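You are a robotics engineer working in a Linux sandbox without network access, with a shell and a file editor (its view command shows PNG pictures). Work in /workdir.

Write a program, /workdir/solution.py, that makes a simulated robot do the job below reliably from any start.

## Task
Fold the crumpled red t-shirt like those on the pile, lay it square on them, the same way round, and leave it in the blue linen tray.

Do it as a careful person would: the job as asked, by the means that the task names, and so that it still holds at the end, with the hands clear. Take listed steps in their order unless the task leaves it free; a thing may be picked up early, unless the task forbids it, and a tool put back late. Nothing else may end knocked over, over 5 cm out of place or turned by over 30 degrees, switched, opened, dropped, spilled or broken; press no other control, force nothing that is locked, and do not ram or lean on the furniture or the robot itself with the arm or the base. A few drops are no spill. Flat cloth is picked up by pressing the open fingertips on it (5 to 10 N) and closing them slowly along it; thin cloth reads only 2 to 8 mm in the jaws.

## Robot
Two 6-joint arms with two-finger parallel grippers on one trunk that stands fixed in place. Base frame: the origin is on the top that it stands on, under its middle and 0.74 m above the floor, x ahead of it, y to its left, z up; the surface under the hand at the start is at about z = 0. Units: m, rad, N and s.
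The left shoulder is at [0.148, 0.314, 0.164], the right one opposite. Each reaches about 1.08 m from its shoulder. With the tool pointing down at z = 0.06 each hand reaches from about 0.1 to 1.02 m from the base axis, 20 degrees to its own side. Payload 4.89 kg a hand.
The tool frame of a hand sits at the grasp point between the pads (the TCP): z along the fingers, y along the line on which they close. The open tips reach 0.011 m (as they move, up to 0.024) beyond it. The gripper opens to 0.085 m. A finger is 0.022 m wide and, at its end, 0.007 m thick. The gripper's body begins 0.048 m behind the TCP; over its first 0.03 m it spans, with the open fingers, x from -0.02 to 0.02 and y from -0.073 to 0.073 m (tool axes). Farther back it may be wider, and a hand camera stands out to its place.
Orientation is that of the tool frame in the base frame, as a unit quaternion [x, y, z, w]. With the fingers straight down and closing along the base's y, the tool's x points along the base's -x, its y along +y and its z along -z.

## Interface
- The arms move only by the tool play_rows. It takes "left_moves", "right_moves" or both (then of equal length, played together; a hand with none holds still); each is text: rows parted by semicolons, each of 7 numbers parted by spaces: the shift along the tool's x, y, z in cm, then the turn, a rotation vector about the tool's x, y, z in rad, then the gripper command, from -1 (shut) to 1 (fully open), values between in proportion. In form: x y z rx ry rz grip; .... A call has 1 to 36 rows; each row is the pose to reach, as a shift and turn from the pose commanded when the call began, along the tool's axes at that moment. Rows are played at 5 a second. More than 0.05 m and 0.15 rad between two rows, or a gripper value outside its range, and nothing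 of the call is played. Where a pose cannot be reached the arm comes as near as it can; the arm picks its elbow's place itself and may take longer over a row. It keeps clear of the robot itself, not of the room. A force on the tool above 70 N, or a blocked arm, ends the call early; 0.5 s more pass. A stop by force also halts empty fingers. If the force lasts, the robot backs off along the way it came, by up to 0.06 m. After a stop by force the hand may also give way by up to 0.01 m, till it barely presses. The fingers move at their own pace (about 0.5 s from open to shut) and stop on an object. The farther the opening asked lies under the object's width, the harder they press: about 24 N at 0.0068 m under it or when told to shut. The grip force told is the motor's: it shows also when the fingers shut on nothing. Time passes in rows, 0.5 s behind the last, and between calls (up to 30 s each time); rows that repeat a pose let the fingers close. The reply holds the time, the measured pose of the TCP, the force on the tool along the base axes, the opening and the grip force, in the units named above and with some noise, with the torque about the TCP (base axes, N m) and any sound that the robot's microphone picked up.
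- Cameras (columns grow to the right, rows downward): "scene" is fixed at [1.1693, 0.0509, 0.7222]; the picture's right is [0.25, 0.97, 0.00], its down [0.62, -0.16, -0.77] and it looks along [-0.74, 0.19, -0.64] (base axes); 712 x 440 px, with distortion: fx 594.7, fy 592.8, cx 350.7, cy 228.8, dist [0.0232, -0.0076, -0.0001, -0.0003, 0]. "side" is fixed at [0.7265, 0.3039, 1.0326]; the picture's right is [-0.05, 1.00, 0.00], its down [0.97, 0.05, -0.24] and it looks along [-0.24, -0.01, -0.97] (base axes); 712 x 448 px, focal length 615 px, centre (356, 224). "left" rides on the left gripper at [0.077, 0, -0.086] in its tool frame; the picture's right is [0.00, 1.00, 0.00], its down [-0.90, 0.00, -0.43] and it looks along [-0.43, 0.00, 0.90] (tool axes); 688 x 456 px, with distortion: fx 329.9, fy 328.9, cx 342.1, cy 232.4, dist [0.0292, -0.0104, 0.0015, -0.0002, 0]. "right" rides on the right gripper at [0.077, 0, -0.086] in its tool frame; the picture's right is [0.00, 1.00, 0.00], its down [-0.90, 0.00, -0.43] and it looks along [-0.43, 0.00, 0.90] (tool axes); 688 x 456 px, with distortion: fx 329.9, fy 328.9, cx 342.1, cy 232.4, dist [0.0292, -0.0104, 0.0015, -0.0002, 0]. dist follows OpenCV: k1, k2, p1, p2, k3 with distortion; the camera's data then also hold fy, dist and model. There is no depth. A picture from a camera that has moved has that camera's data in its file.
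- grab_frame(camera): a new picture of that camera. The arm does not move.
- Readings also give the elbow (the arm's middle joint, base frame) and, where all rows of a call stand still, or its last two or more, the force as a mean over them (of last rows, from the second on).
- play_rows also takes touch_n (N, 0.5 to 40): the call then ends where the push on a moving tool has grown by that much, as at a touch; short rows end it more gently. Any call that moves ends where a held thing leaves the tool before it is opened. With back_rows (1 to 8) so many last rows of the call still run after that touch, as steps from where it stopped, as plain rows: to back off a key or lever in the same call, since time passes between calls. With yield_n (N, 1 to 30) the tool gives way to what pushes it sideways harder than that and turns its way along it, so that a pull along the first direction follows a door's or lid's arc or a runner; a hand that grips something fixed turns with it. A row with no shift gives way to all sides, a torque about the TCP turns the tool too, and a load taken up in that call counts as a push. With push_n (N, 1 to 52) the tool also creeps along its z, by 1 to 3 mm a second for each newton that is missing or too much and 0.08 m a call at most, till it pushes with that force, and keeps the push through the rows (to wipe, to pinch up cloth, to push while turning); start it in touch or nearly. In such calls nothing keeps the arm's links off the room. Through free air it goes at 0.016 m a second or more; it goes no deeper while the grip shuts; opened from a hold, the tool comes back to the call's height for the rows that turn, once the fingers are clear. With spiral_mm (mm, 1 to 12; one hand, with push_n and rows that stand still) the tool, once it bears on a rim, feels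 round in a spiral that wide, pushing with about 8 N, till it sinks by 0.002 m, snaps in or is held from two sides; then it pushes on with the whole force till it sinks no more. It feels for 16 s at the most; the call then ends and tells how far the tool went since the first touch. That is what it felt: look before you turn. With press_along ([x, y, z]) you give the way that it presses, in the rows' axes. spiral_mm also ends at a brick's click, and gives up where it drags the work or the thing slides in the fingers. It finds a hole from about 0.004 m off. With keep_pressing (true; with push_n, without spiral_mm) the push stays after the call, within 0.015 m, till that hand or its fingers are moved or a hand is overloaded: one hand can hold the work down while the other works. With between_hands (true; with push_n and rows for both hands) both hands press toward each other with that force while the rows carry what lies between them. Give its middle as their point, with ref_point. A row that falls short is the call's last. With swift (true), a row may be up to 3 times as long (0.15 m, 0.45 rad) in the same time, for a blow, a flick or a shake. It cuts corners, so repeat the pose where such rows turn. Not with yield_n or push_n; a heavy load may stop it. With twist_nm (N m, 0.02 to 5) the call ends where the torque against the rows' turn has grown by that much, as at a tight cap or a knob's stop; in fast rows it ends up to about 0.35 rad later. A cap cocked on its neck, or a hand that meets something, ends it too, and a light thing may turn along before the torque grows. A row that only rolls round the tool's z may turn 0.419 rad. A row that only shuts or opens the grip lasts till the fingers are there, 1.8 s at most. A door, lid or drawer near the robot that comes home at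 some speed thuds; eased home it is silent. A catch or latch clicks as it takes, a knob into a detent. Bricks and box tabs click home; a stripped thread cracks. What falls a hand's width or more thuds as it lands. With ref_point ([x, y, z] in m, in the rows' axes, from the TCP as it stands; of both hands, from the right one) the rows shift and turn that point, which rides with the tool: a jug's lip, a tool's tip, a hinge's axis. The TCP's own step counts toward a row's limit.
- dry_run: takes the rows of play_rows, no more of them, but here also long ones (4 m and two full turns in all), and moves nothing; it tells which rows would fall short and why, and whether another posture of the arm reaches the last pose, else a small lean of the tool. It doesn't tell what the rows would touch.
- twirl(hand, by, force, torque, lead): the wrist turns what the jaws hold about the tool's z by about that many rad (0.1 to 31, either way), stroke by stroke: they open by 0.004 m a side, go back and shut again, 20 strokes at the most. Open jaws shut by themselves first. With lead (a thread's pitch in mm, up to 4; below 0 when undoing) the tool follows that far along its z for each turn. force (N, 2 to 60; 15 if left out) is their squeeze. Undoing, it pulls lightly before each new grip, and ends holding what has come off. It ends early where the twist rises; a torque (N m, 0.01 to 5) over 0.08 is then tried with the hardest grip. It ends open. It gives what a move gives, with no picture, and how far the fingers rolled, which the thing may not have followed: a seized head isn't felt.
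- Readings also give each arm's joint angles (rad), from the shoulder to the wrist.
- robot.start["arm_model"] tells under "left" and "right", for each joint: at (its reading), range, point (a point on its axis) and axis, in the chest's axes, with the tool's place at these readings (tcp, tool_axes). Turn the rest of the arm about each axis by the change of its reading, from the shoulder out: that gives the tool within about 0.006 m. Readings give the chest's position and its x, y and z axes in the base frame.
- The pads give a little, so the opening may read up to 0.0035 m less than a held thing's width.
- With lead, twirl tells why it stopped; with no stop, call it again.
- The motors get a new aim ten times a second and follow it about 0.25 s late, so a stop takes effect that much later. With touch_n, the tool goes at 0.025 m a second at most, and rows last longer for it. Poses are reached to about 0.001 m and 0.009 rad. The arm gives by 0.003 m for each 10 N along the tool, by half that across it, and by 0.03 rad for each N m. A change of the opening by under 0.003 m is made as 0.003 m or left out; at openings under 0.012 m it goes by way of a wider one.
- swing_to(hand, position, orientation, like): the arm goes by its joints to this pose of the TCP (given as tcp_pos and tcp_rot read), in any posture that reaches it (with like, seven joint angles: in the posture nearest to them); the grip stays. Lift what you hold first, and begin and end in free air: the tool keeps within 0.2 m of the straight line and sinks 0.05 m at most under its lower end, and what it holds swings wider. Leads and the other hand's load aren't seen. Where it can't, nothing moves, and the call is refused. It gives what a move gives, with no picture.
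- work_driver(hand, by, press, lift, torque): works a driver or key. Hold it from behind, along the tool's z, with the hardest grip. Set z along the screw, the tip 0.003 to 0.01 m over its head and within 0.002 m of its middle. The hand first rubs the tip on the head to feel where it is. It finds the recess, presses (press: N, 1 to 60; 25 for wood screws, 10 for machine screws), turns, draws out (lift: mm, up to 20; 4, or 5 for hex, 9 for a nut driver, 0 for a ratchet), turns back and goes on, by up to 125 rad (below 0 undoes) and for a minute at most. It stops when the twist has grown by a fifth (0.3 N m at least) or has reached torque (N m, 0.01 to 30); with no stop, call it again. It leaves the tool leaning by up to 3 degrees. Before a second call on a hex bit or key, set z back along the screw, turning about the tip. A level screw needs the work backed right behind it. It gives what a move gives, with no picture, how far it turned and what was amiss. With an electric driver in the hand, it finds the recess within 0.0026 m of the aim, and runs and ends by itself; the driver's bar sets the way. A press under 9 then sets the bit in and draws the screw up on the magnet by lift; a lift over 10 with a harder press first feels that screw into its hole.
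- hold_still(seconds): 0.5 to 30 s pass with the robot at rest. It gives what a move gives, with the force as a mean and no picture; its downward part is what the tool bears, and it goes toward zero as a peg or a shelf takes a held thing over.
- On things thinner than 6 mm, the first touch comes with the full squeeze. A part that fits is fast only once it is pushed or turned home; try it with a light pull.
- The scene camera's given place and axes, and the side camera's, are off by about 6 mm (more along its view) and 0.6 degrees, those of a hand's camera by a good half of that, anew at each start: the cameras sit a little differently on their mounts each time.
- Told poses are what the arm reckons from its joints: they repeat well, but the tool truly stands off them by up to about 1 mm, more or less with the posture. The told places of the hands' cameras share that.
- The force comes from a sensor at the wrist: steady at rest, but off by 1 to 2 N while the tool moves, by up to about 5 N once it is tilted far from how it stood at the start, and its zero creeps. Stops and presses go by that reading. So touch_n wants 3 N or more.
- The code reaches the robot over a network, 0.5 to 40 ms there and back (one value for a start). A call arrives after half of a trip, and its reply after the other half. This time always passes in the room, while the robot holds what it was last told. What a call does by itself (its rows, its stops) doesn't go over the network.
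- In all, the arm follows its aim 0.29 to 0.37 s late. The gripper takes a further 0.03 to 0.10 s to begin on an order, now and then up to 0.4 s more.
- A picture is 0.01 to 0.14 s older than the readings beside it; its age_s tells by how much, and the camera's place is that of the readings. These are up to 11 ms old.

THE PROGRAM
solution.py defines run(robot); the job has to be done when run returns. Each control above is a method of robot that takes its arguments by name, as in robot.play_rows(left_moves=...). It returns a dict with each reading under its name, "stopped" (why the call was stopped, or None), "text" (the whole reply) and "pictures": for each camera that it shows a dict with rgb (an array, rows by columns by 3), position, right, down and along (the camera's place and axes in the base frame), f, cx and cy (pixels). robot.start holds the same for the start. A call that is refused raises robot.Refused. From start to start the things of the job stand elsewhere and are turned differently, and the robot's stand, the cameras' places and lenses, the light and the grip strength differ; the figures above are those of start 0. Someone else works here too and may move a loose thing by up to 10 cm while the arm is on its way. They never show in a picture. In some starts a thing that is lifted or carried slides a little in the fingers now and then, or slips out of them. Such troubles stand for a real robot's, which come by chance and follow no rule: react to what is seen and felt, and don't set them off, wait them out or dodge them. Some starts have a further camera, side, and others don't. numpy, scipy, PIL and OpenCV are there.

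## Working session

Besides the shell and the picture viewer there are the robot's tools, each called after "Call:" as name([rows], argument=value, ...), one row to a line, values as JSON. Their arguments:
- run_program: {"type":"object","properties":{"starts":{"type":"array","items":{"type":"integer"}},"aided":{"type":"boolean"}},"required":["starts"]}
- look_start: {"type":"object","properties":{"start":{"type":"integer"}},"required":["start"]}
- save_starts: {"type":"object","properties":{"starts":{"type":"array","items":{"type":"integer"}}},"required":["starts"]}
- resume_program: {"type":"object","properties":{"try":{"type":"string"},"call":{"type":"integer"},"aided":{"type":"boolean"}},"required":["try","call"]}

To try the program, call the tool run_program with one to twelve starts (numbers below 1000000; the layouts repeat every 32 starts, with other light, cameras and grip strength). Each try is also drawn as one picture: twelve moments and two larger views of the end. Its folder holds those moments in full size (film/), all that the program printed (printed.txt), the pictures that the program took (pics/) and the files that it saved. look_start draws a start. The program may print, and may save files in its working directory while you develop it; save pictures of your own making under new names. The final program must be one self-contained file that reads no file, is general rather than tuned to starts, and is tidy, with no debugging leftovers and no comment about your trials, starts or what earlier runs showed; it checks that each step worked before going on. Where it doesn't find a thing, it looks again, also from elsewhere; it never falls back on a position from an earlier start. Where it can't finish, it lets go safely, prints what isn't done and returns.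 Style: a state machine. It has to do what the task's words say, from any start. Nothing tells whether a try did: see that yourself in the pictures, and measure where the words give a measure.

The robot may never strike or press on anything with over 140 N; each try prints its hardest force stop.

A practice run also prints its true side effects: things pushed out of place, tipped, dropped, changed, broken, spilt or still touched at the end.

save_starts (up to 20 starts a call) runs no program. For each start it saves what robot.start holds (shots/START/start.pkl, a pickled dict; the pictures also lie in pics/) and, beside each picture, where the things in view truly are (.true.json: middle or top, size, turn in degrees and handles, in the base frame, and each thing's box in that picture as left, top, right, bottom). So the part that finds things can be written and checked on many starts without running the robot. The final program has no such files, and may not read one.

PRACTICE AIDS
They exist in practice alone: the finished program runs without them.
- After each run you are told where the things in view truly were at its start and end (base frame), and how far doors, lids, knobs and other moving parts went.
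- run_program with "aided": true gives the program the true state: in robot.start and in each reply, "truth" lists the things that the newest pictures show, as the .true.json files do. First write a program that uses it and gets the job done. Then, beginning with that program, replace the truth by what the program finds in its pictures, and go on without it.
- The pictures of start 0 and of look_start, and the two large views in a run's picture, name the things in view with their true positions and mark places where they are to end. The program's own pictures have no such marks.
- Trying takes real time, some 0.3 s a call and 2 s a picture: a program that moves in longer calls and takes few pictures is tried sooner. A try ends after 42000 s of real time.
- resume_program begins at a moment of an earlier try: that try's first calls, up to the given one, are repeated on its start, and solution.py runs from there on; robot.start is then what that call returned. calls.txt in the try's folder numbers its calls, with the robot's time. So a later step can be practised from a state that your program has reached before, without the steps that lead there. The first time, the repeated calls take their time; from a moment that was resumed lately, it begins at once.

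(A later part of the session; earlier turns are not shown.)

```bash
cd /workdir; cat src/b_eyes.py
```

```text
# ---------------------------------------------------------------- seeing

CELL = 0.0025
CORNER = np.array([-0.4, -0.85])
GRID = CORNER + CELL * np.stack(np.meshgrid(np.arange(620), np.arange(760), indexing="ij"), -1).astype(np.float32)
FINGER = np.array([[x, y, z] for x in (-0.017, 0.017)
                   for y, z in [(0.038, 0.016), (0.06, 0.016), (0.03, -0.05), (0.09, -0.025), (0.09, -0.05)]])


def project(picture, points):
    offset = points - np.float32(picture["position"])
    x, y, depth = (offset @ np.float32(picture[axis]) for axis in ("right", "down", "along"))
    x, y = x / np.maximum(depth, 1e-3), y / np.maximum(depth, 1e-3)
    k1, k2, p1, p2, k3 = np.float32(picture.get("dist", [0] * 5))
    r2 = np.minimum(x * x + y * y, 3)
    gain = 1 + r2 * (k1 + r2 * (k2 + r2 * k3))
    x, y = (x * gain + np.clip(2 * p1 * x * y + p2 * (r2 + 2 * x * x), -0.1, 0.1),
            y * gain + np.clip(2 * p2 * x * y + p1 * (r2 + 2 * y * y), -0.1, 0.1))
    return np.stack([picture["f"] * x + picture["cx"], picture.get("fy", picture["f"]) * y + picture["cy"]], -1), depth


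def sample(image, points, blank=0):
    """Values of a map of the table at points."""
    cells = ((np.asarray(points) - CORNER) / CELL).astype(np.float32)
    rows = cells.reshape(-1, cells.shape[-2] if cells.ndim > 1 else 1, 2)
    values = cv2.remap(image.astype(np.float32, copy=False), rows[..., 1], rows[..., 0], cv2.INTER_LINEAR,
                       borderValue=blank)
    return values.reshape(cells.shape[:-1])


def disc(radius):
    size = 2 * round(radius / CELL) + 1
    return cv2.getStructuringElement(cv2.MORPH_ELLIPSE, (size, size))


def morph(mask, operation, radius):
    return cv2.morphologyEx(mask.astype(np.uint8), operation, disc(radius)) > 0


def distance_to(mask):
    return cv2.distanceTransform((~mask).astype(np.uint8), cv2.DIST_L2, 5) * CELL


def signed_distance(outline):
    """A map of how far inside an outline each place is."""
    mask = np.zeros(GRID.shape[:2], np.uint8)
    cv2.fillPoly(mask, [((outline - CORNER) / CELL)[:, ::-1].round().astype(np.int32)], 1)
    return distance_to(mask == 0) - distance_to(mask > 0)


def largest(mask):
    """The largest patch of a mask, with its holes filled."""
    patch = np.zeros(mask.shape, np.uint8)
    rings, _ = cv2.findContours(mask.astype(np.uint8), cv2.RETR_EXTERNAL, cv2.CHAIN_APPROX_NONE)
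    if rings:
        cv2.drawContours(patch, [max(rings, key=cv2.contourArea)], 0, 1, -1)
    return patch > 0


def area(mask):
    return mask.sum() * CELL ** 2


def box(half):
    return np.array([[1, 1], [-1, 1], [-1, -1], [1, -1]]) * half


def inner_points(outline, step):
    """A lattice of points that fills an outline."""
    low, high = outline.min(0), outline.max(0)
    counts = np.ceil((high - low) / step)
    axes = [a + (np.arange(n) + 0.5) / n * (b - a) for a, b, n in zip(low, high, counts)]
    ring = outline.astype(np.float32)
    return np.array([p for p in itertools.product(*axes) if cv2.pointPolygonTest(ring, p, False) > 0])


def rim_points(outline, step):
    """Points all along an outline."""
    return np.vstack([np.linspace(a, b, math.ceil(length(b - a) / step), endpoint=False)
                      for a, b in zip(outline, np.roll(outline, -1, 0))])


def cover_points(outline):
    return np.vstack([inner_points(outline, 0.07), rim_points(outline, 0.05)])


def fit(points, evidence, guesses, blur=0.006):
    """The frame, at or near one of the guesses, in which the points gather the most evidence."""
    coarse, fine = (cv2.GaussianBlur(evidence.astype(np.float32), (0, 0), width / CELL) for width in (0.02, blur))

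    def descend(image, start, reach):
        return minimize(lambda p: -sample(image, Frame(p[:2], p[2]).world(points)).mean(), start, method="Nelder-Mead",
                        options=dict(initial_simplex=start + reach * np.diag([1, 1, 3, 0])[:, :3],
                                     xatol=reach / 30, fatol=1, maxfev=150))

    rough = sorted((descend(coarse, np.r_[g.origin, g.angle], 0.04) for g in guesses), key=lambda r: r.fun)
    best = min((descend(fine, r.x, 0.012) for r in rough[:3]), key=lambda r: r.fun)
    return Frame(best.x[:2], best.x[2])


class View:
    """A hand camera's picture in colours relative to the table's, and the part that the robot leaves clear."""

    def __init__(self, picture, hand, arms):
        self.picture = picture
        rgb = cv2.GaussianBlur(picture["rgb"].astype(np.float32), (0, 0), 0.7)
        clear = np.ones(rgb.shape[:2], np.uint8)
        for arm in HANDS:
            spheres = arm_shape(arm, arms.pose[arm][None])[0][0][:-10 if arm == hand else None]
            pixels, depth = project(picture, spheres)
            for (u, v), z, radius in zip(pixels, depth, RADII):
                if z > 0.07:
                    stretch = math.hypot(picture["f"], u - picture["cx"], v - picture["cy"])
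                    if stretch < 2.2 * picture["f"]:
                        cv2.circle(clear, (int(u), int(v)), int(stretch * (radius + 0.012) / z), 0, -1)
        turn = attitude(arms.pose[hand][None])[0]
        for side in (1, -1):
            corners = arms.point(hand) + turn.apply(FINGER * [1, side, 1] - FINGERTIP * UP)
            cv2.fillConvexPoly(clear, cv2.convexHull(project(picture, corners)[0].astype(np.int32)), 0)
        pixels = rgb[clear > 0][::7]
        low, high = np.percentile(pixels.min(1), [80, 95])
        white = pixels[(pixels.min(1) >= low) & (pixels.min(1) <= high)].mean(0)
        self.layers = np.dstack([rgb / white, clear]).astype(np.float32)

    def from_above(self, height):
        pixels, depth = project(self.picture, np.dstack([GRID, np.full(GRID.shape[:2], height, np.float32)]))
        layers = cv2.remap(self.layers, pixels.astype(np.float32), None, cv2.INTER_LINEAR)
        return layers[..., :3], (layers[..., 3] > 0.99) & (depth > 0.05)


class Plan:
    """What some views show of a level plane, as maps."""

    def __init__(self, views, height):
        shape = GRID.shape[:2]
        self.seen, self.blue, self.yellow, unlike = (np.zeros(shape, bool) for _ in range(4))
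        self.light = np.zeros(shape, np.float32)
        for view in views:
            colour, clear = view.from_above(height)
            r, g, b = np.moveaxis(colour, -1, 0)
            self.seen |= clear
            self.blue |= clear & (b - r > 0.35 * b + 0.03) & (b > 1.2 * g)
            yellow = clear & (r - b > 0.4 * r + 0.1) & (g > 0.68 * r)
            self.yellow |= yellow
            unlike |= clear & ~yellow & (r - (g + b) / 2 < 0.22 * r + 0.015)
            self.light = np.maximum(self.light, colour.min(-1) * clear)
        self.red = morph(self.seen & ~unlike, cv2.MORPH_OPEN, 0.003)
        self.yellow = morph(self.yellow, cv2.MORPH_OPEN, 0.005)


def find_tray(views):
    """The tray's frame: blue along its rim, red inside and nothing of either around it."""
    plan = Plan(views, TRAY_RIM)
    rim = plan.blue & (distance_to(plan.red) < 0.04) & (distance_to(plan.light > 0.6) < 0.04)
    patch = largest(morph(rim, cv2.MORPH_DILATE, 0.04)) & rim
    if area(patch) < 0.003:
        raise Trouble("the tray is not in sight")
    pile = largest(plan.red & (distance_to(patch) < 0.18))
    evidence = 2.0 * plan.blue + 0.3 * plan.red - (plan.seen & ~plan.blue & ~pile)
    guesses = [Frame(GRID[mask].mean(0), angle) for mask in (patch, pile) for angle in np.arange(4) * PI / 4]
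    tray = fit(inner_points(box(TRAY_HALF), 0.008), evidence, guesses, 0.004)
    return tray, sample(plan.seen, tray.world(inner_points(box(TRAY_HALF + 0.02), 0.02))).mean()


def find_pile(views, tray):
    """The frame of the pile's top shirt, whose x points away from the collar."""
    plan = Plan(views, PILE_TOP)
    top = largest(plan.red & (outside_box(tray.local(GRID), TRAY_HALF) < 0.02))
    points = inner_points(PILE_OUTLINE, 0.006)
    return fit(points, 2.0 * top - plan.seen, [tray, Frame(tray.origin, tray.angle + PI)], 0.004)


def find_table(views, tray):
    """The table's frame and half size, from the straight lines where its pale top ends."""
    plan = Plan(views, 0.0)
    light = cv2.GaussianBlur(plan.light, (0, 0), 1.5)
    slope = np.dstack(np.gradient(light))
    plain = morph(plan.seen & ~plan.red & ~plan.blue, cv2.MORPH_ERODE, 0.012)
    edge = plain & (length(slope) > 0.022) & (light > 0.5) & (outside_box(tray.local(GRID), TRAY_HALF) > 0.005)
    points, outward, weight = GRID[edge], bearing(-slope[edge]), length(slope[edge])
    pale = GRID[largest(morph(light > 0.65, cv2.MORPH_OPEN, 0.02))]
    best = (-1,)
    for angle in tray.angle + np.arange(-0.3, 0.3, 0.01):
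        score, limits = 0, []
        for normal in angle + np.arange(4) * PI / 2:
            facing = np.abs(wrap(outward - normal)) < 0.35
            least = max(tray.origin @ unit(normal) + 0.14, *(base[:2] @ unit(normal) + 0.04 for base in BASES.values()))
            votes, bins = np.histogram(points[facing] @ unit(normal), np.arange(least, 1.2, 0.004),
                                       weights=weight[facing])
            votes = np.convolve(votes, [1, 2, 1], "same")
            score += votes.max()
            limits.append(bins[votes.argmax()] + 0.002 if votes.max() > 15 else None)
        best = max(best, (score, angle, limits))
    _, angle, limits = best
    far, left, near, right = (limit or np.percentile(pale @ unit(angle + k * PI / 2), 99.5)
                              for k, limit in enumerate(limits))
    return Frame([0, 0], angle).moved([(far - near) / 2, (left - right) / 2]), np.array([far + near, left + right]) / 2


# The flat shirt: x from the hem toward the collar, y to the left of that.
HALF_OUTLINE = np.array([(0, 0.242), (0.412, 0.242), (0.405, 0.29), (0.53, 0.355), (0.618, 0.2), (0.675, 0.073),
                         (0.662, 0.03)])
OUTLINE = np.vstack([HALF_OUTLINE, HALF_OUTLINE[::-1] * [1, -1]])
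BODY = inner_points(OUTLINE, 0.01)
COVER = cover_points(OUTLINE)
INSIDE = signed_distance(OUTLINE)
SHIRT_LENGTH = OUTLINE[:, 0].max()
PILE_OUTLINE = np.vstack([box(PILE_HALF)[[3, 0]],
                          [(-0.148, 0.143), (-0.186, 0.073), (-0.173, 0), (-0.186, -0.073), (-0.148, -0.143)]])
# The hem's corners and the sleeves' tips, by kind and side: the place and the way that it points.
CORNERS = {(kind, side): (np.array([x, side * y]), side * way) for side in (1, -1)
           for kind, x, y, way in [("hem", 0.0, 0.242, 0.75 * PI), ("sleeve", 0.53, 0.355, 0.45 * PI)]}
PRINT = np.array([0.488, 0.0])
INSET = 0.02
HOLDS = [place - INSET * unit(bearing(place - BODY.mean(0))) for place in rim_points(OUTLINE, 0.035)]


def grasp_place(corner):
    place, way = CORNERS[corner]
    return place - INSET * unit(way)


class Cloth:
    """The loose shirt as it lies on the table."""

    def __init__(self, views, room):
        plan = Plan(views, 0.006)
        self.bare = (room.on_table(GRID) > 0.005) & (room.off_tray(GRID) > 0.01)
        self.known = plan.seen & self.bare
        red = morph(plan.red & (room.on_table(GRID) > -0.02) & (room.off_tray(GRID) > 0.01), cv2.MORPH_CLOSE, 0.003)
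        self.mask = largest(red)
        self.area = area(self.mask)
        if self.area < 0.004:
            raise Trouble("the shirt is not in sight")
        self.print = plan.yellow & self.mask
        self.face_up = area(self.print) > 0.001
        self.centre = GRID[self.mask].mean(0)
        self.clear = self.known & ~self.mask
        self.hidden = area(morph(self.mask, cv2.MORPH_DILATE, 0.01) & self.bare & ~plan.seen)
        rim = self.mask & ~morph(self.mask, cv2.MORPH_ERODE, CELL) & (distance_to(self.clear) < 0.006)
        self.rim = GRID[rim].astype(float)
        self.evidence = 1.0 * self.mask - self.clear

    def match(self, outline, angles):
        """The frame in which an outline covers the cloth best, and their intersection over union."""
        points = inner_points(outline, 0.01)
        middle = points.mean(0)
        frame = fit(points - middle, self.evidence, [Frame(self.centre, angle) for angle in angles]).moved(-middle)
        size = cv2.contourArea(outline.astype(np.float32))
        both, bare = (sample(mask, frame.world(points)).mean() * size for mask in (self.mask, self.clear))
        return frame, both / (area(self.mask & self.known) + bare)

    def shortfall(self, frame, points):
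        """How far the cloth stays from the farthest of some points that it should cover."""
        places = frame.world(points)
        return (sample(distance_to(self.mask), places) * (sample(self.known, places) > 0.5)).max()

    def doubled(self, ends):
        """Fits a shirt that is doubled along a line near the ends that it was held by.

        Returns the intersection over union and that line's frame, on the flat shirt and on the table.
        """
        line = Frame(ends.mean(0), bearing(ends[1] - ends[0]))
        line = Frame(line.origin, line.angle + PI * (line.local(self.centre)[1] < 0))
        points = GRID[::5, ::5][(self.mask | self.clear & (distance_to(self.mask) < 0.2))[::5, ::5]]
        mask = sample(self.mask, points) > 0.5

        def frames(held, change):
            return (Frame(held.world([0, change[0]]), held.angle + change[1]),
                    Frame(line.world(change[2:4]), line.angle + change[4]))

        def misfit(change, held):
            held, fold = frames(held, change)
            local = fold.local(points)
            depth = np.maximum(*(sample(INSIDE, held.world(local * [1, flip]), -1) for flip in (1, -1)))
            cover = np.clip(0.5 + np.minimum(depth, local[:, 1]) / 0.03, 0, 1)
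            return 3 * np.sum((change * [1, 0.3, 1, 0.5, 0.3]) ** 2) - cover[mask].sum() / (mask.sum() + cover[~mask].sum())

        start, span = np.array([0, 0, 0, -0.03, 0]), min(length(ends[1] - ends[0]), 0.75)
        holds = [Frame((p + q) / 2, bearing(q - p)) for p, q in itertools.permutations(HOLDS, 2)
                 if p[1] > 0 and abs(length(q - p) - span) < 0.035]
        simplex = start + np.diag([0.03, 0.08, 0.03, 0.03, 0.08, 0])[:, :5]
        fits = [(minimize(misfit, start, (held,), "Nelder-Mead", options=dict(initial_simplex=simplex, maxfev=150)), held)
                for held in sorted(holds, key=lambda held: misfit(start, held))[:8]]
        if not fits:
            return 0, None, None
        best, held = min(fits, key=lambda pair: pair[0].fun)
        return (-best.fun, *frames(held, best.x))

    def as_laid(self, ends):
        """Places for the fingers on the corners that lie open after the shirt was laid down doubled."""
        likeness, held, fold = self.doubled(ends)
        if likeness < 0.78:
            return {}
        mirror = int(np.sign(held.local(PRINT)[1]))
        grasps = {}
        for (kind, side), (place, way) in CORNERS.items():
            x, y = held.local(place)
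            point = fold.world([x, abs(y)])
            if length(ends - point).min() < 0.1:
                end = ends[length(ends - point).argmin()]
                grasps[kind, side * mirror] = self.grasp_near(end, bearing(end - ends.mean(0)), 0.09)
            elif sample(INSIDE, held.world([x, -y]), -1) < -0.01:
                grasps[kind, side * mirror] = self.grasp_near(point, fold.angle + np.sign(y) * (way - held.angle))
        return grasps

    def grasp_near(self, place, way, radius=0.06):
        """A place for the fingers just inside the cloth's point that sticks out that way near a place."""
        near = self.rim[length(self.rim - place) < radius]
        if not len(near):
            return None
        tip = near[((near - place) @ unit(way) - 0.25 * length(near - place)).argmax()]
        inward = GRID[self.mask & (length(GRID - tip) < 0.04)].mean(0) - tip
        return tip + INSET * inward / length(inward)

    def tips(self):
        """Points of the outline with the way that they point, those that stick out the most first."""
        core = morph(self.mask, cv2.MORPH_OPEN, 0.0225)
        height = sample(distance_to(core if core.any() else self.mask) * (distance_to(self.print) > 0.06), self.rim)
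        found = []
        for k in np.argsort(-height):
            if all(length(self.rim[k] - place) > 0.06 for place, _ in found):
                inward = GRID[self.mask & (length(GRID - self.rim[k]) < 0.04)].mean(0) - self.rim[k]
                found.append((self.rim[k], bearing(-inward)))
            if len(found) == 6:
                break
        return found

    def edge(self, frame, start, way):
        """How far the cloth goes from a point of a frame along a direction of it, over a strip some centimetres wide."""
        along = np.arange(0, 0.5, CELL / 2)
        across = np.array([-way[1], way[0]]) * np.linspace(-0.015, 0.015, 5)[:, None, None]
        inside = sample(self.mask, frame.world(np.add(start, along[:, None] * way + across))) > 0.5
        return np.median(along[inside.argmin(1)])
```

```bash
cd /workdir; sed -n 1,360p src/c_job.py
```

```text
# ---------------------------------------------------------------- where to work

SIDE_FOLD = PILE_HALF[1]
CROSS_FOLD = SHIRT_LENGTH - 2 * PILE_HALF[0]
DIAGONAL = 0.7
HOVER = 0.1
FAST, CARRY, SLOW = 0.55, 0.33, 0.15
HANG_PLACE = np.array([0.48, 0.0])
CAMERA = np.array([0.077, 0, -0.086 - FINGERTIP])
PLACES = Frame(*(lambda x, y, angle: (np.c_[x.ravel(), y.ravel()], angle.ravel()))(
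    *np.meshgrid(np.arange(0.1, 0.85, 0.02), np.arange(-0.45, 0.55, 0.02), np.arange(-24, 24) * PI / 24)))

# How the held shirt comes to lie: the two held points, the way that the hands draw it, how far it
# trails behind them and what it covers.
Layout = namedtuple("Layout", "ends way depth cover")


def ramp(value, easy, limit):
    share = (value - easy) / (limit - easy)
    return np.where(share > 1, np.inf, np.clip(share, 0, 1) ** 2)


def reach_effort(hand, point, height=0.0):
    """A rough cost of having a hand at a place."""
    own, other = (length(point - BASES[h][:2]) for h in (hand, OTHER[hand]))
    return (ramp(np.hypot(own, max(height - 0.16, 0)), 0.85, 1.04) + ramp(own, 0.34, 0.24)
            + ramp(other, 0.33, 0.2) + ramp(length(point), 0.25, 0.13))


def effort(left, right, heights=(0.0, 0.0)):
    """A rough cost of having both hands at places."""
    crossed = np.abs(wrap(bearing(left - right) - bearing((left + right) / 2 + [0.3, 0]) - PI / 2))
    return sum(map(reach_effort, HANDS, (left, right), heights)) + ramp(crossed, 0.7, 2.2)


def either_way(*pairs):
    """The cost of taking both hands through pairs of places, whichever hand takes which."""
    return np.minimum(sum(effort(a, b) for a, b in pairs), sum(effort(b, a) for a, b in pairs))


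def mirrored(point, axis, at):
    point = np.array(point, float)
    point[axis] = 2 * at - point[axis]
    return point


def folded_outline(side, hem):
    """The outline with one side folded in, from the collar to a line across the body."""
    rest = OUTLINE[5:] * [1, side]
    rest[-1, 0] = hem
    return np.vstack([[(hem, side * SIDE_FOLD), (0.643, side * SIDE_FOLD)], rest])


def half_folded(side):
    """Points on the outline of the shirt with one side folded in and the hem brought up."""
    return np.array([(CROSS_FOLD, 0.143), (CROSS_FOLD, -0.05), (CROSS_FOLD, -0.242), (0.53, -0.355), (0.5, 0.143)]) * [1, side]


def hem_places(side):
    return np.array([[INSET, side * (SIDE_FOLD - INSET)], [INSET, -side * 0.2]])


def edge_places(side):
    return np.array([[0.59, side * (SIDE_FOLD - 0.012)], [CROSS_FOLD + 0.018, side * (SIDE_FOLD - 0.012)]])


def fold_effort(shirt, side, room, dock):
    """A rough cost of folding a shirt that lies flat on its face, beginning with one side."""
    flap = [grasp_place((kind, side)) for kind in ("hem", "sleeve")]
    over = [mirrored(p, 1, side * SIDE_FOLD) for p in flap]
    hem, edge = hem_places(side), edge_places(side)
    raised = [mirrored(p, 0, CROSS_FOLD) for p in hem]
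    flap, over, hem, raised, edge = ([shirt.world(p) for p in pair] for pair in (flap, over, hem, raised, edge))
    cost = either_way(flap, over) + either_way(hem, raised) + (side > 0)
    for point in flap + hem + edge:
        cost = cost + 2 * ramp(room.free(point), 0.08, 0.015)
    for point in [(SHIRT_LENGTH, 0.07), (SHIRT_LENGTH, -0.07), (0.64, -side * SIDE_FOLD)]:
        cost = cost + 2 * ramp(room.free(shirt.world(point)), 0.06, 0.0)
    for point in half_folded(side):
        cost = cost + 2 * ramp(outside_box(dock.local(shirt.world(point)), TRAY_HALF), 0.07, 0.0)
    return cost + effort(**dict(zip(drape_hands(dock), edge)))


def drape_effort(dock):
    """A rough cost of having the hands over both ends of the pile's far side."""
    ends = dock.world([[-0.1, 0.18], [0.17, 0.18]])
    return sum(reach_effort(hand, end, 0.33) for hand, end in zip(drape_hands(dock), ends))


def drape_hands(dock):
    """The hands that carry the collar's end and the fold's end of the shirt to the pile."""
    return HANDS if dock.x[1] < -0.35 else HANDS[::-1]


def held_places(layout, back, height, slope):
    """Where the hands are, some way back from their last places, while the cloth below them has that slope."""
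    way = unit(layout.way)
    leads = {hand: end @ way - min(e @ way for e in layout.ends.values()) for hand, end in layout.ends.items()}
    return {hand: np.array([*(layout.ends[hand] + (leads[hand] * (math.cos(slope) - 1) - back) * way),
                            height + leads[hand] * math.sin(slope)]) for hand in HANDS}


def placements(layout, room, goal):
    """Frames in which the shirt could be laid out, with their costs, the best first."""
    def kept(frames, cost):
        return Frame(frames.origin[cost < np.inf], frames.angle[cost < np.inf]), cost[cost < np.inf]

    left, right = held_places(layout, layout.depth + 0.05, layout.depth + 0.04, PI / 2).values()
    frames = PLACES.moved(-layout.cover.mean(0))
    cost = effort(**{hand: frames.world(end) for hand, end in layout.ends.items()})
    cost += effort(frames.world(left), frames.world(right), (left[2], right[2]))
    frames, cost = kept(frames, cost)
    for end in layout.ends.values():
        cost += ramp(room.free(frames.world(end)), 0.06, 0.02)
        cost += ramp(room.off_tray(frames.world(end - 0.1 * unit(layout.way))), 0.06, 0.02)
    across = unit(layout.way + PI / 2)
    spread = (layout.cover - right[:2]) @ across
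    curtain = frames.world(right[:2] + np.linspace(spread.min(), spread.max(), 9)[:, None, None] * across)
    cost += 3 * ramp(off_robot(curtain).min(0), 0.16, 0.06) + ramp(room.off_counter(curtain).min(0), 0.15, 0.05)
    frames, cost = kept(frames, cost + goal(frames))
    points = frames.world(layout.cover[:, None])
    off = (room.on_table(points) < 0).mean(0)
    cost += 3 * ramp(off, 0, 0.3) + 5 * off
    cost += 3 * ramp(room.off_tray(points).min(0), 0.04, -0.03) + 3 * ramp(off_robot(points).min(0), 0.05, 0)
    return [(cost[k], Frame(frames.origin[k], frames.angle[k])) for k in np.argsort(cost)[:40] if cost[k] < np.inf]


def trail_lines(hand, room):
    """Frames along whose x a hand could trail the shirt, whose far end comes to lie a little past their origin."""
    start, end = PLACES.world([-0.08, 0]), PLACES.world([0.7, 0])
    cost = reach_effort(hand, start, 0.82) + ramp(room.on_table(start), 0.08, -0.03) + ramp(-end[:, 0], -0.35, -0.15)
    cost += ramp(room.on_table(end), 0.05, -0.25) + 4 * ramp(room.off_tray(PLACES.world([0.47, 0])), 0.2, 0.04)
    for x in (0.02, 0.3):
        cost += effort(**{hand: end, OTHER[hand]: PLACES.world([x, 0])}) / 2
    for x in (-0.02, 0.14, 0.3):
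        cost += 2 * ramp(room.free(PLACES.world([x, 0])), 0.15, 0.04)
    for x in (0.4, 0.55, 0.7):
        cost += ramp(off_robot(PLACES.world([x, 0])), 0.22, 0.1)
    return [Frame(PLACES.origin[k], PLACES.angle[k]) for k in np.argsort(cost)[:30:2] if cost[k] < np.inf]


def flat_layout(corners):
    """The layout of a shirt that is held by both corners of its hem, or by those of one side."""
    (_, side), (_, other) = corners.values()
    way, depth = (side * PI / 2, 0.55) if side == other else (PI, 0.65)
    return Layout({hand: grasp_place(corner) for hand, corner in corners.items()}, way, depth, COVER)


def rough_layouts(span):
    """The layouts of a shirt that is held by any two points."""
    depth = np.interp(span, [0.5, 0.72], [0.62, 0.47])
    cover = cover_points(np.array([[0, span / 2], [0, -span / 2], [-depth, -0.17], [-depth, 0.17]]))
    return [Layout({"left": np.array([0, y]), "right": np.array([0, -y])}, 0.0, depth, cover)
            for y in (span / 2, -span / 2)]


def pair_step(speed, left, right, grip=SHUT, leans=ANY_LEAN, pause=0.0):
    """A step of both hands, which head along the line between them."""
    yaw = wrap(bearing(np.subtract(left, right)), PI / 2)
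    return Step(speed, {"left": Aim(left, yaw, grip, leans), "right": Aim(right, yaw, grip, leans)}, pause)


def lifted(points, height):
    return {hand: np.array([*point[:2], height]) for hand, point in points.items()}


def descent(points, height=0.003):
    """Steps that bring the half open fingers of both hands down on two places."""
    return [pair_step(speed, **lifted(points, z), grip=AJAR, leans=BOTH_TIPS_DOWN)
            for speed, z in [(FAST, height + HOVER), (0.25, height + 0.025), (0.08, height)]]


def spaced(middle, angle, span, height):
    return lifted({"left": middle + unit(angle) * span / 2, "right": middle - unit(angle) * span / 2}, height)


def swing(points, target, heights):
    """Steps that carry two held points to a target in a turn about their middle."""
    (a, u), (b, v) = (((p["left"] + p["right"])[:2] / 2, (p["left"] - p["right"])[:2]) for p in (points, target))
    start, end = wrap(bearing(u), PI / 2), wrap(bearing(v), PI / 2)
    return [pair_step(CARRY, **spaced(a + (b - a) * share, start + (end - start) * share,
                                      length(u) + (length(v) - length(u)) * share, height))
            for share, height in heights]


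def lay_steps(points, layout, frame):
    """Steps that take the hanging shirt out, let it down and draw it flat."""
    depth, steps = layout.depth, []
    for speed, *stage in [(CARRY, depth + 0.05, depth + 0.04, PI / 2), (CARRY, 0.88 * depth, 0.66 * depth, 1.0),
                          (0.38, 0.42 * depth, 0.29 * depth, 0.5), (0.3, 0.06, 0.035, 0.1), (SLOW, 0, 0.008, 0)]:
        ends = {hand: np.array([*frame.world(p), p[2]]) for hand, p in held_places(layout, *stage).items()}
        if steps:
            steps.append(pair_step(speed, **ends))
        else:
            steps = swing(points, ends, [(share, depth + 0.08) for share in (0.02, 0.33, 0.66)])
            steps.append(pair_step(speed, **ends, pause=0.4))
    return steps


def arc_steps(points, targets, rise, height):
    """Steps that turn two pinched points over to their targets in low arcs."""
    steps = []
    for angle in np.linspace(0, PI, 7)[1:]:
        ends = {hand: np.array([*(p + (targets[hand] - p) * (1 - math.cos(angle)) / 2),
                                height + rise * length(targets[hand] - p) * math.sin(angle)])
                for hand, p in points.items()}
        steps.append(pair_step(SLOW if angle > 3 else 0.28, **ends))
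    return steps


def drape_steps(points, collar_hand, side, pile, beyond):
    """Steps that lift the half folded shirt by its folded side and let it down on the pile in a zigzag.

    beyond tells how much farther the shirt goes past the collar's hand than past the other one.
    """
    span = length(points["left"] - points["right"])
    order = 1 if collar_hand == "right" else -1

    def over(across, height):
        return spaced(pile.world([beyond / 2, -side * across]), pile.angle + (order < 0) * PI, span + 0.01,
                      PILE_TOP + height)

    steps = swing(points, over(-0.08, 0.52), [(0.05, 0.2), (0.15, 0.45), (0.4, 0.57), (0.7, 0.57)])
    for speed, across, height, pause in [(CARRY, -0.08, 0.52, 1.0), (0.2, 0.18, 0.29, 0.2), (0.2, 0.02, 0.18, 0),
                                         (0.2, -0.09, 0.07, 0), (0.1, -0.125, 0.022, 0)]:
        steps.append(pair_step(speed, **over(across, height), pause=pause))
    return steps


def push_ways(tray, axis, distance):
    """Ways to set the open fingertips beside the tray and push it along one of its axes.

    On its left the hand leans over the tray, as the counter overhangs there.
    """
    way = np.eye(2)[axis] * np.sign(distance)
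    lean, slant, aside = (0.35, 0.24, 0.02) if way[1] < 0 else (-0.12, -0.1, 0)
    side = Frame(tray.world([aside, 0] - way * (TRAY_HALF[axis] + 0.011)), tray.angle + bearing(way))
    low = 0.002 + 0.011 * abs(math.sin(lean))

    def at(speed, ahead, height, turn):
        place = side.world([ahead + slant * height - 0.011 * math.sin(lean), 0])
        aim = Aim([*place, height - 0.011], side.angle + turn, OPEN, np.array([[-lean * math.cos(turn), 0]]))
        return Step(speed, {"left": aim})

    end = abs(distance)
    return [([at(FAST, -0.008, 0.19, turn), at(0.25, -0.008, 0.075, turn)], [at(0.1, -0.008, low, turn)],
             [at(0.1, end, low, turn), at(0.1, end - 0.02, low + 0.004, turn), at(0.3, end - 0.03, 0.19, turn)])
            for turn in (0, PI)]


def camera_aim(place, target, yaw):
    """The aim that puts a hand's camera at a place, with a target in the part of its picture that is clear."""
    offset = Frame(place[:2], yaw).local(target)
    lean = math.atan2(length(offset), place[2]) * unit(bearing(offset)) + [-0.22, 0]
    point = place - attitude(np.array([[0, 0, 0, yaw, *lean]])).apply(CAMERA)[0]
    return Aim(point, yaw, OPEN, lean[None])


def rest_aim(hand):
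    return Aim(BASES[hand] + [0.34, 0, 0.26], 0.0, OPEN)


# ---------------------------------------------------------------- the job

class Job:
    """The state machine: each state does one step and returns the next state."""

    def __init__(self, robot):
        self.robot = robot
        fixed = [p["position"] for name, p in robot.start["pictures"].items() if name not in HANDS]
        self.room = Room(fixed)
        self.arms = Arms(robot, self.room)
        self.home = self.dock = self.parking = self.pile = None
        self.cloth = self.shirt = self.side = self.laid = None
        self.expected = HANG_PLACE
        self.holds = []
        self.misses = 0

    # ------------------------------------------------------------ looking

    def look(self, targets, height, keep=()):
        """Views from above some targets, one for each hand named; the other hand rests or keeps still."""
        for pull, drop, turn in itertools.product((0, 0.08, 0.16, 0.26), (0, 0.07), (PI / 2, 2.3, 0.5)):
            aims = {hand: rest_aim(hand) for hand in HANDS if hand not in keep}
            for hand, target in targets.items():
                outward = target - BASES[hand][:2]
                place = target - unit(bearing(outward)) * pull * np.sign(length(outward) - 0.4)
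                aims[hand] = camera_aim(np.array([*place, height - drop]), target, turn * np.sign(BASES[hand][1]))
            try:
                self.arms.go(Step(FAST, aims), period=2 * PI)
            except NoWay:
                continue
            return [View(self.robot.grab_frame(camera=hand)["pictures"][hand], hand, self.arms) for hand in targets]
        raise NoWay("there is no place to look from")

    def look_around(self, centre, height=0.68, spread=0.17):
        centre = np.clip(centre, [0.3, -0.25], [0.7, 0.3])
        return self.look({"left": centre + [0, spread], "right": centre - [0, spread]}, height)

    def see_cloth(self, height=0.68, spread=0.17):
        """Looks where the shirt is expected, and again from above what shows of it if that is not all."""
        views = self.look_around(self.expected, height, spread)
        for centre in ([0.35, 0.2], [0.6, -0.15], None):
            try:
                self.cloth = Cloth(views, self.room)
                if self.cloth.hidden < 0.0005 or centre is None:
                    break
                centre = (self.cloth.centre + centre) / 2
            except Trouble:
                if centre is None:
                    raise
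            views += self.look_around(centre)
        self.expected = self.cloth.centre
        return self.cloth

    def see_tray(self):
        """Finds the tray and its pile from straight above."""
        for height in (0.62, 0.7, 0.55):
            views = self.look({"left": self.room.tray.origin}, height)
            tray, seen = find_tray(views)
            self.room.tray = Frame(tray.origin, wrap(2 * tray.angle, 2 * self.room.tray.angle) / 2)
            if seen > 0.95:
                break
        return views

    # ------------------------------------------------------------ handling

    def first_way(self, ways, **options):
        """The cheapest of some ways to make a move, each given as legs of steps."""
        best = (np.inf,)
        for legs in ways:
            try:
                cost, planned = self.arms.plan(*legs, **options)
            except NoWay:
                continue
            if cost < best[0]:
                best = cost, planned
        if len(best) == 1:
            raise NoWay("the arms cannot make the move")
        return best[1]

    def plan_turn(self, places, targets, rise, height):
        """The legs that bring the hands to two places and then fold these over to two targets."""
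        if min(self.room.free(place) for place in places) < 0.003:
            raise NoWay("a place to pinch is not on the bare table")
        ways = [(descent(dict(zip(order, places))),
                 arc_steps(dict(zip(order, places)), dict(zip(order, targets)), rise, height))
                for order in (HANDS, HANDS[::-1])]
        return self.first_way(ways, twists=(0, -0.6, 0.6, PI / 2))

    def plan_side_fold(self, side):
        places = [self.corners[kind, side] for kind in ("hem", "sleeve")]
        if any(place is None for place in places):
            raise NoWay("a corner of that side does not show")
        targets = [self.shirt.world(mirrored(self.shirt.local(p), 1, side * SIDE_FOLD)) for p in places]
        return self.plan_turn(places, targets, 0.27, 0.012)

    def plan_cross_fold(self, places, fold):
```

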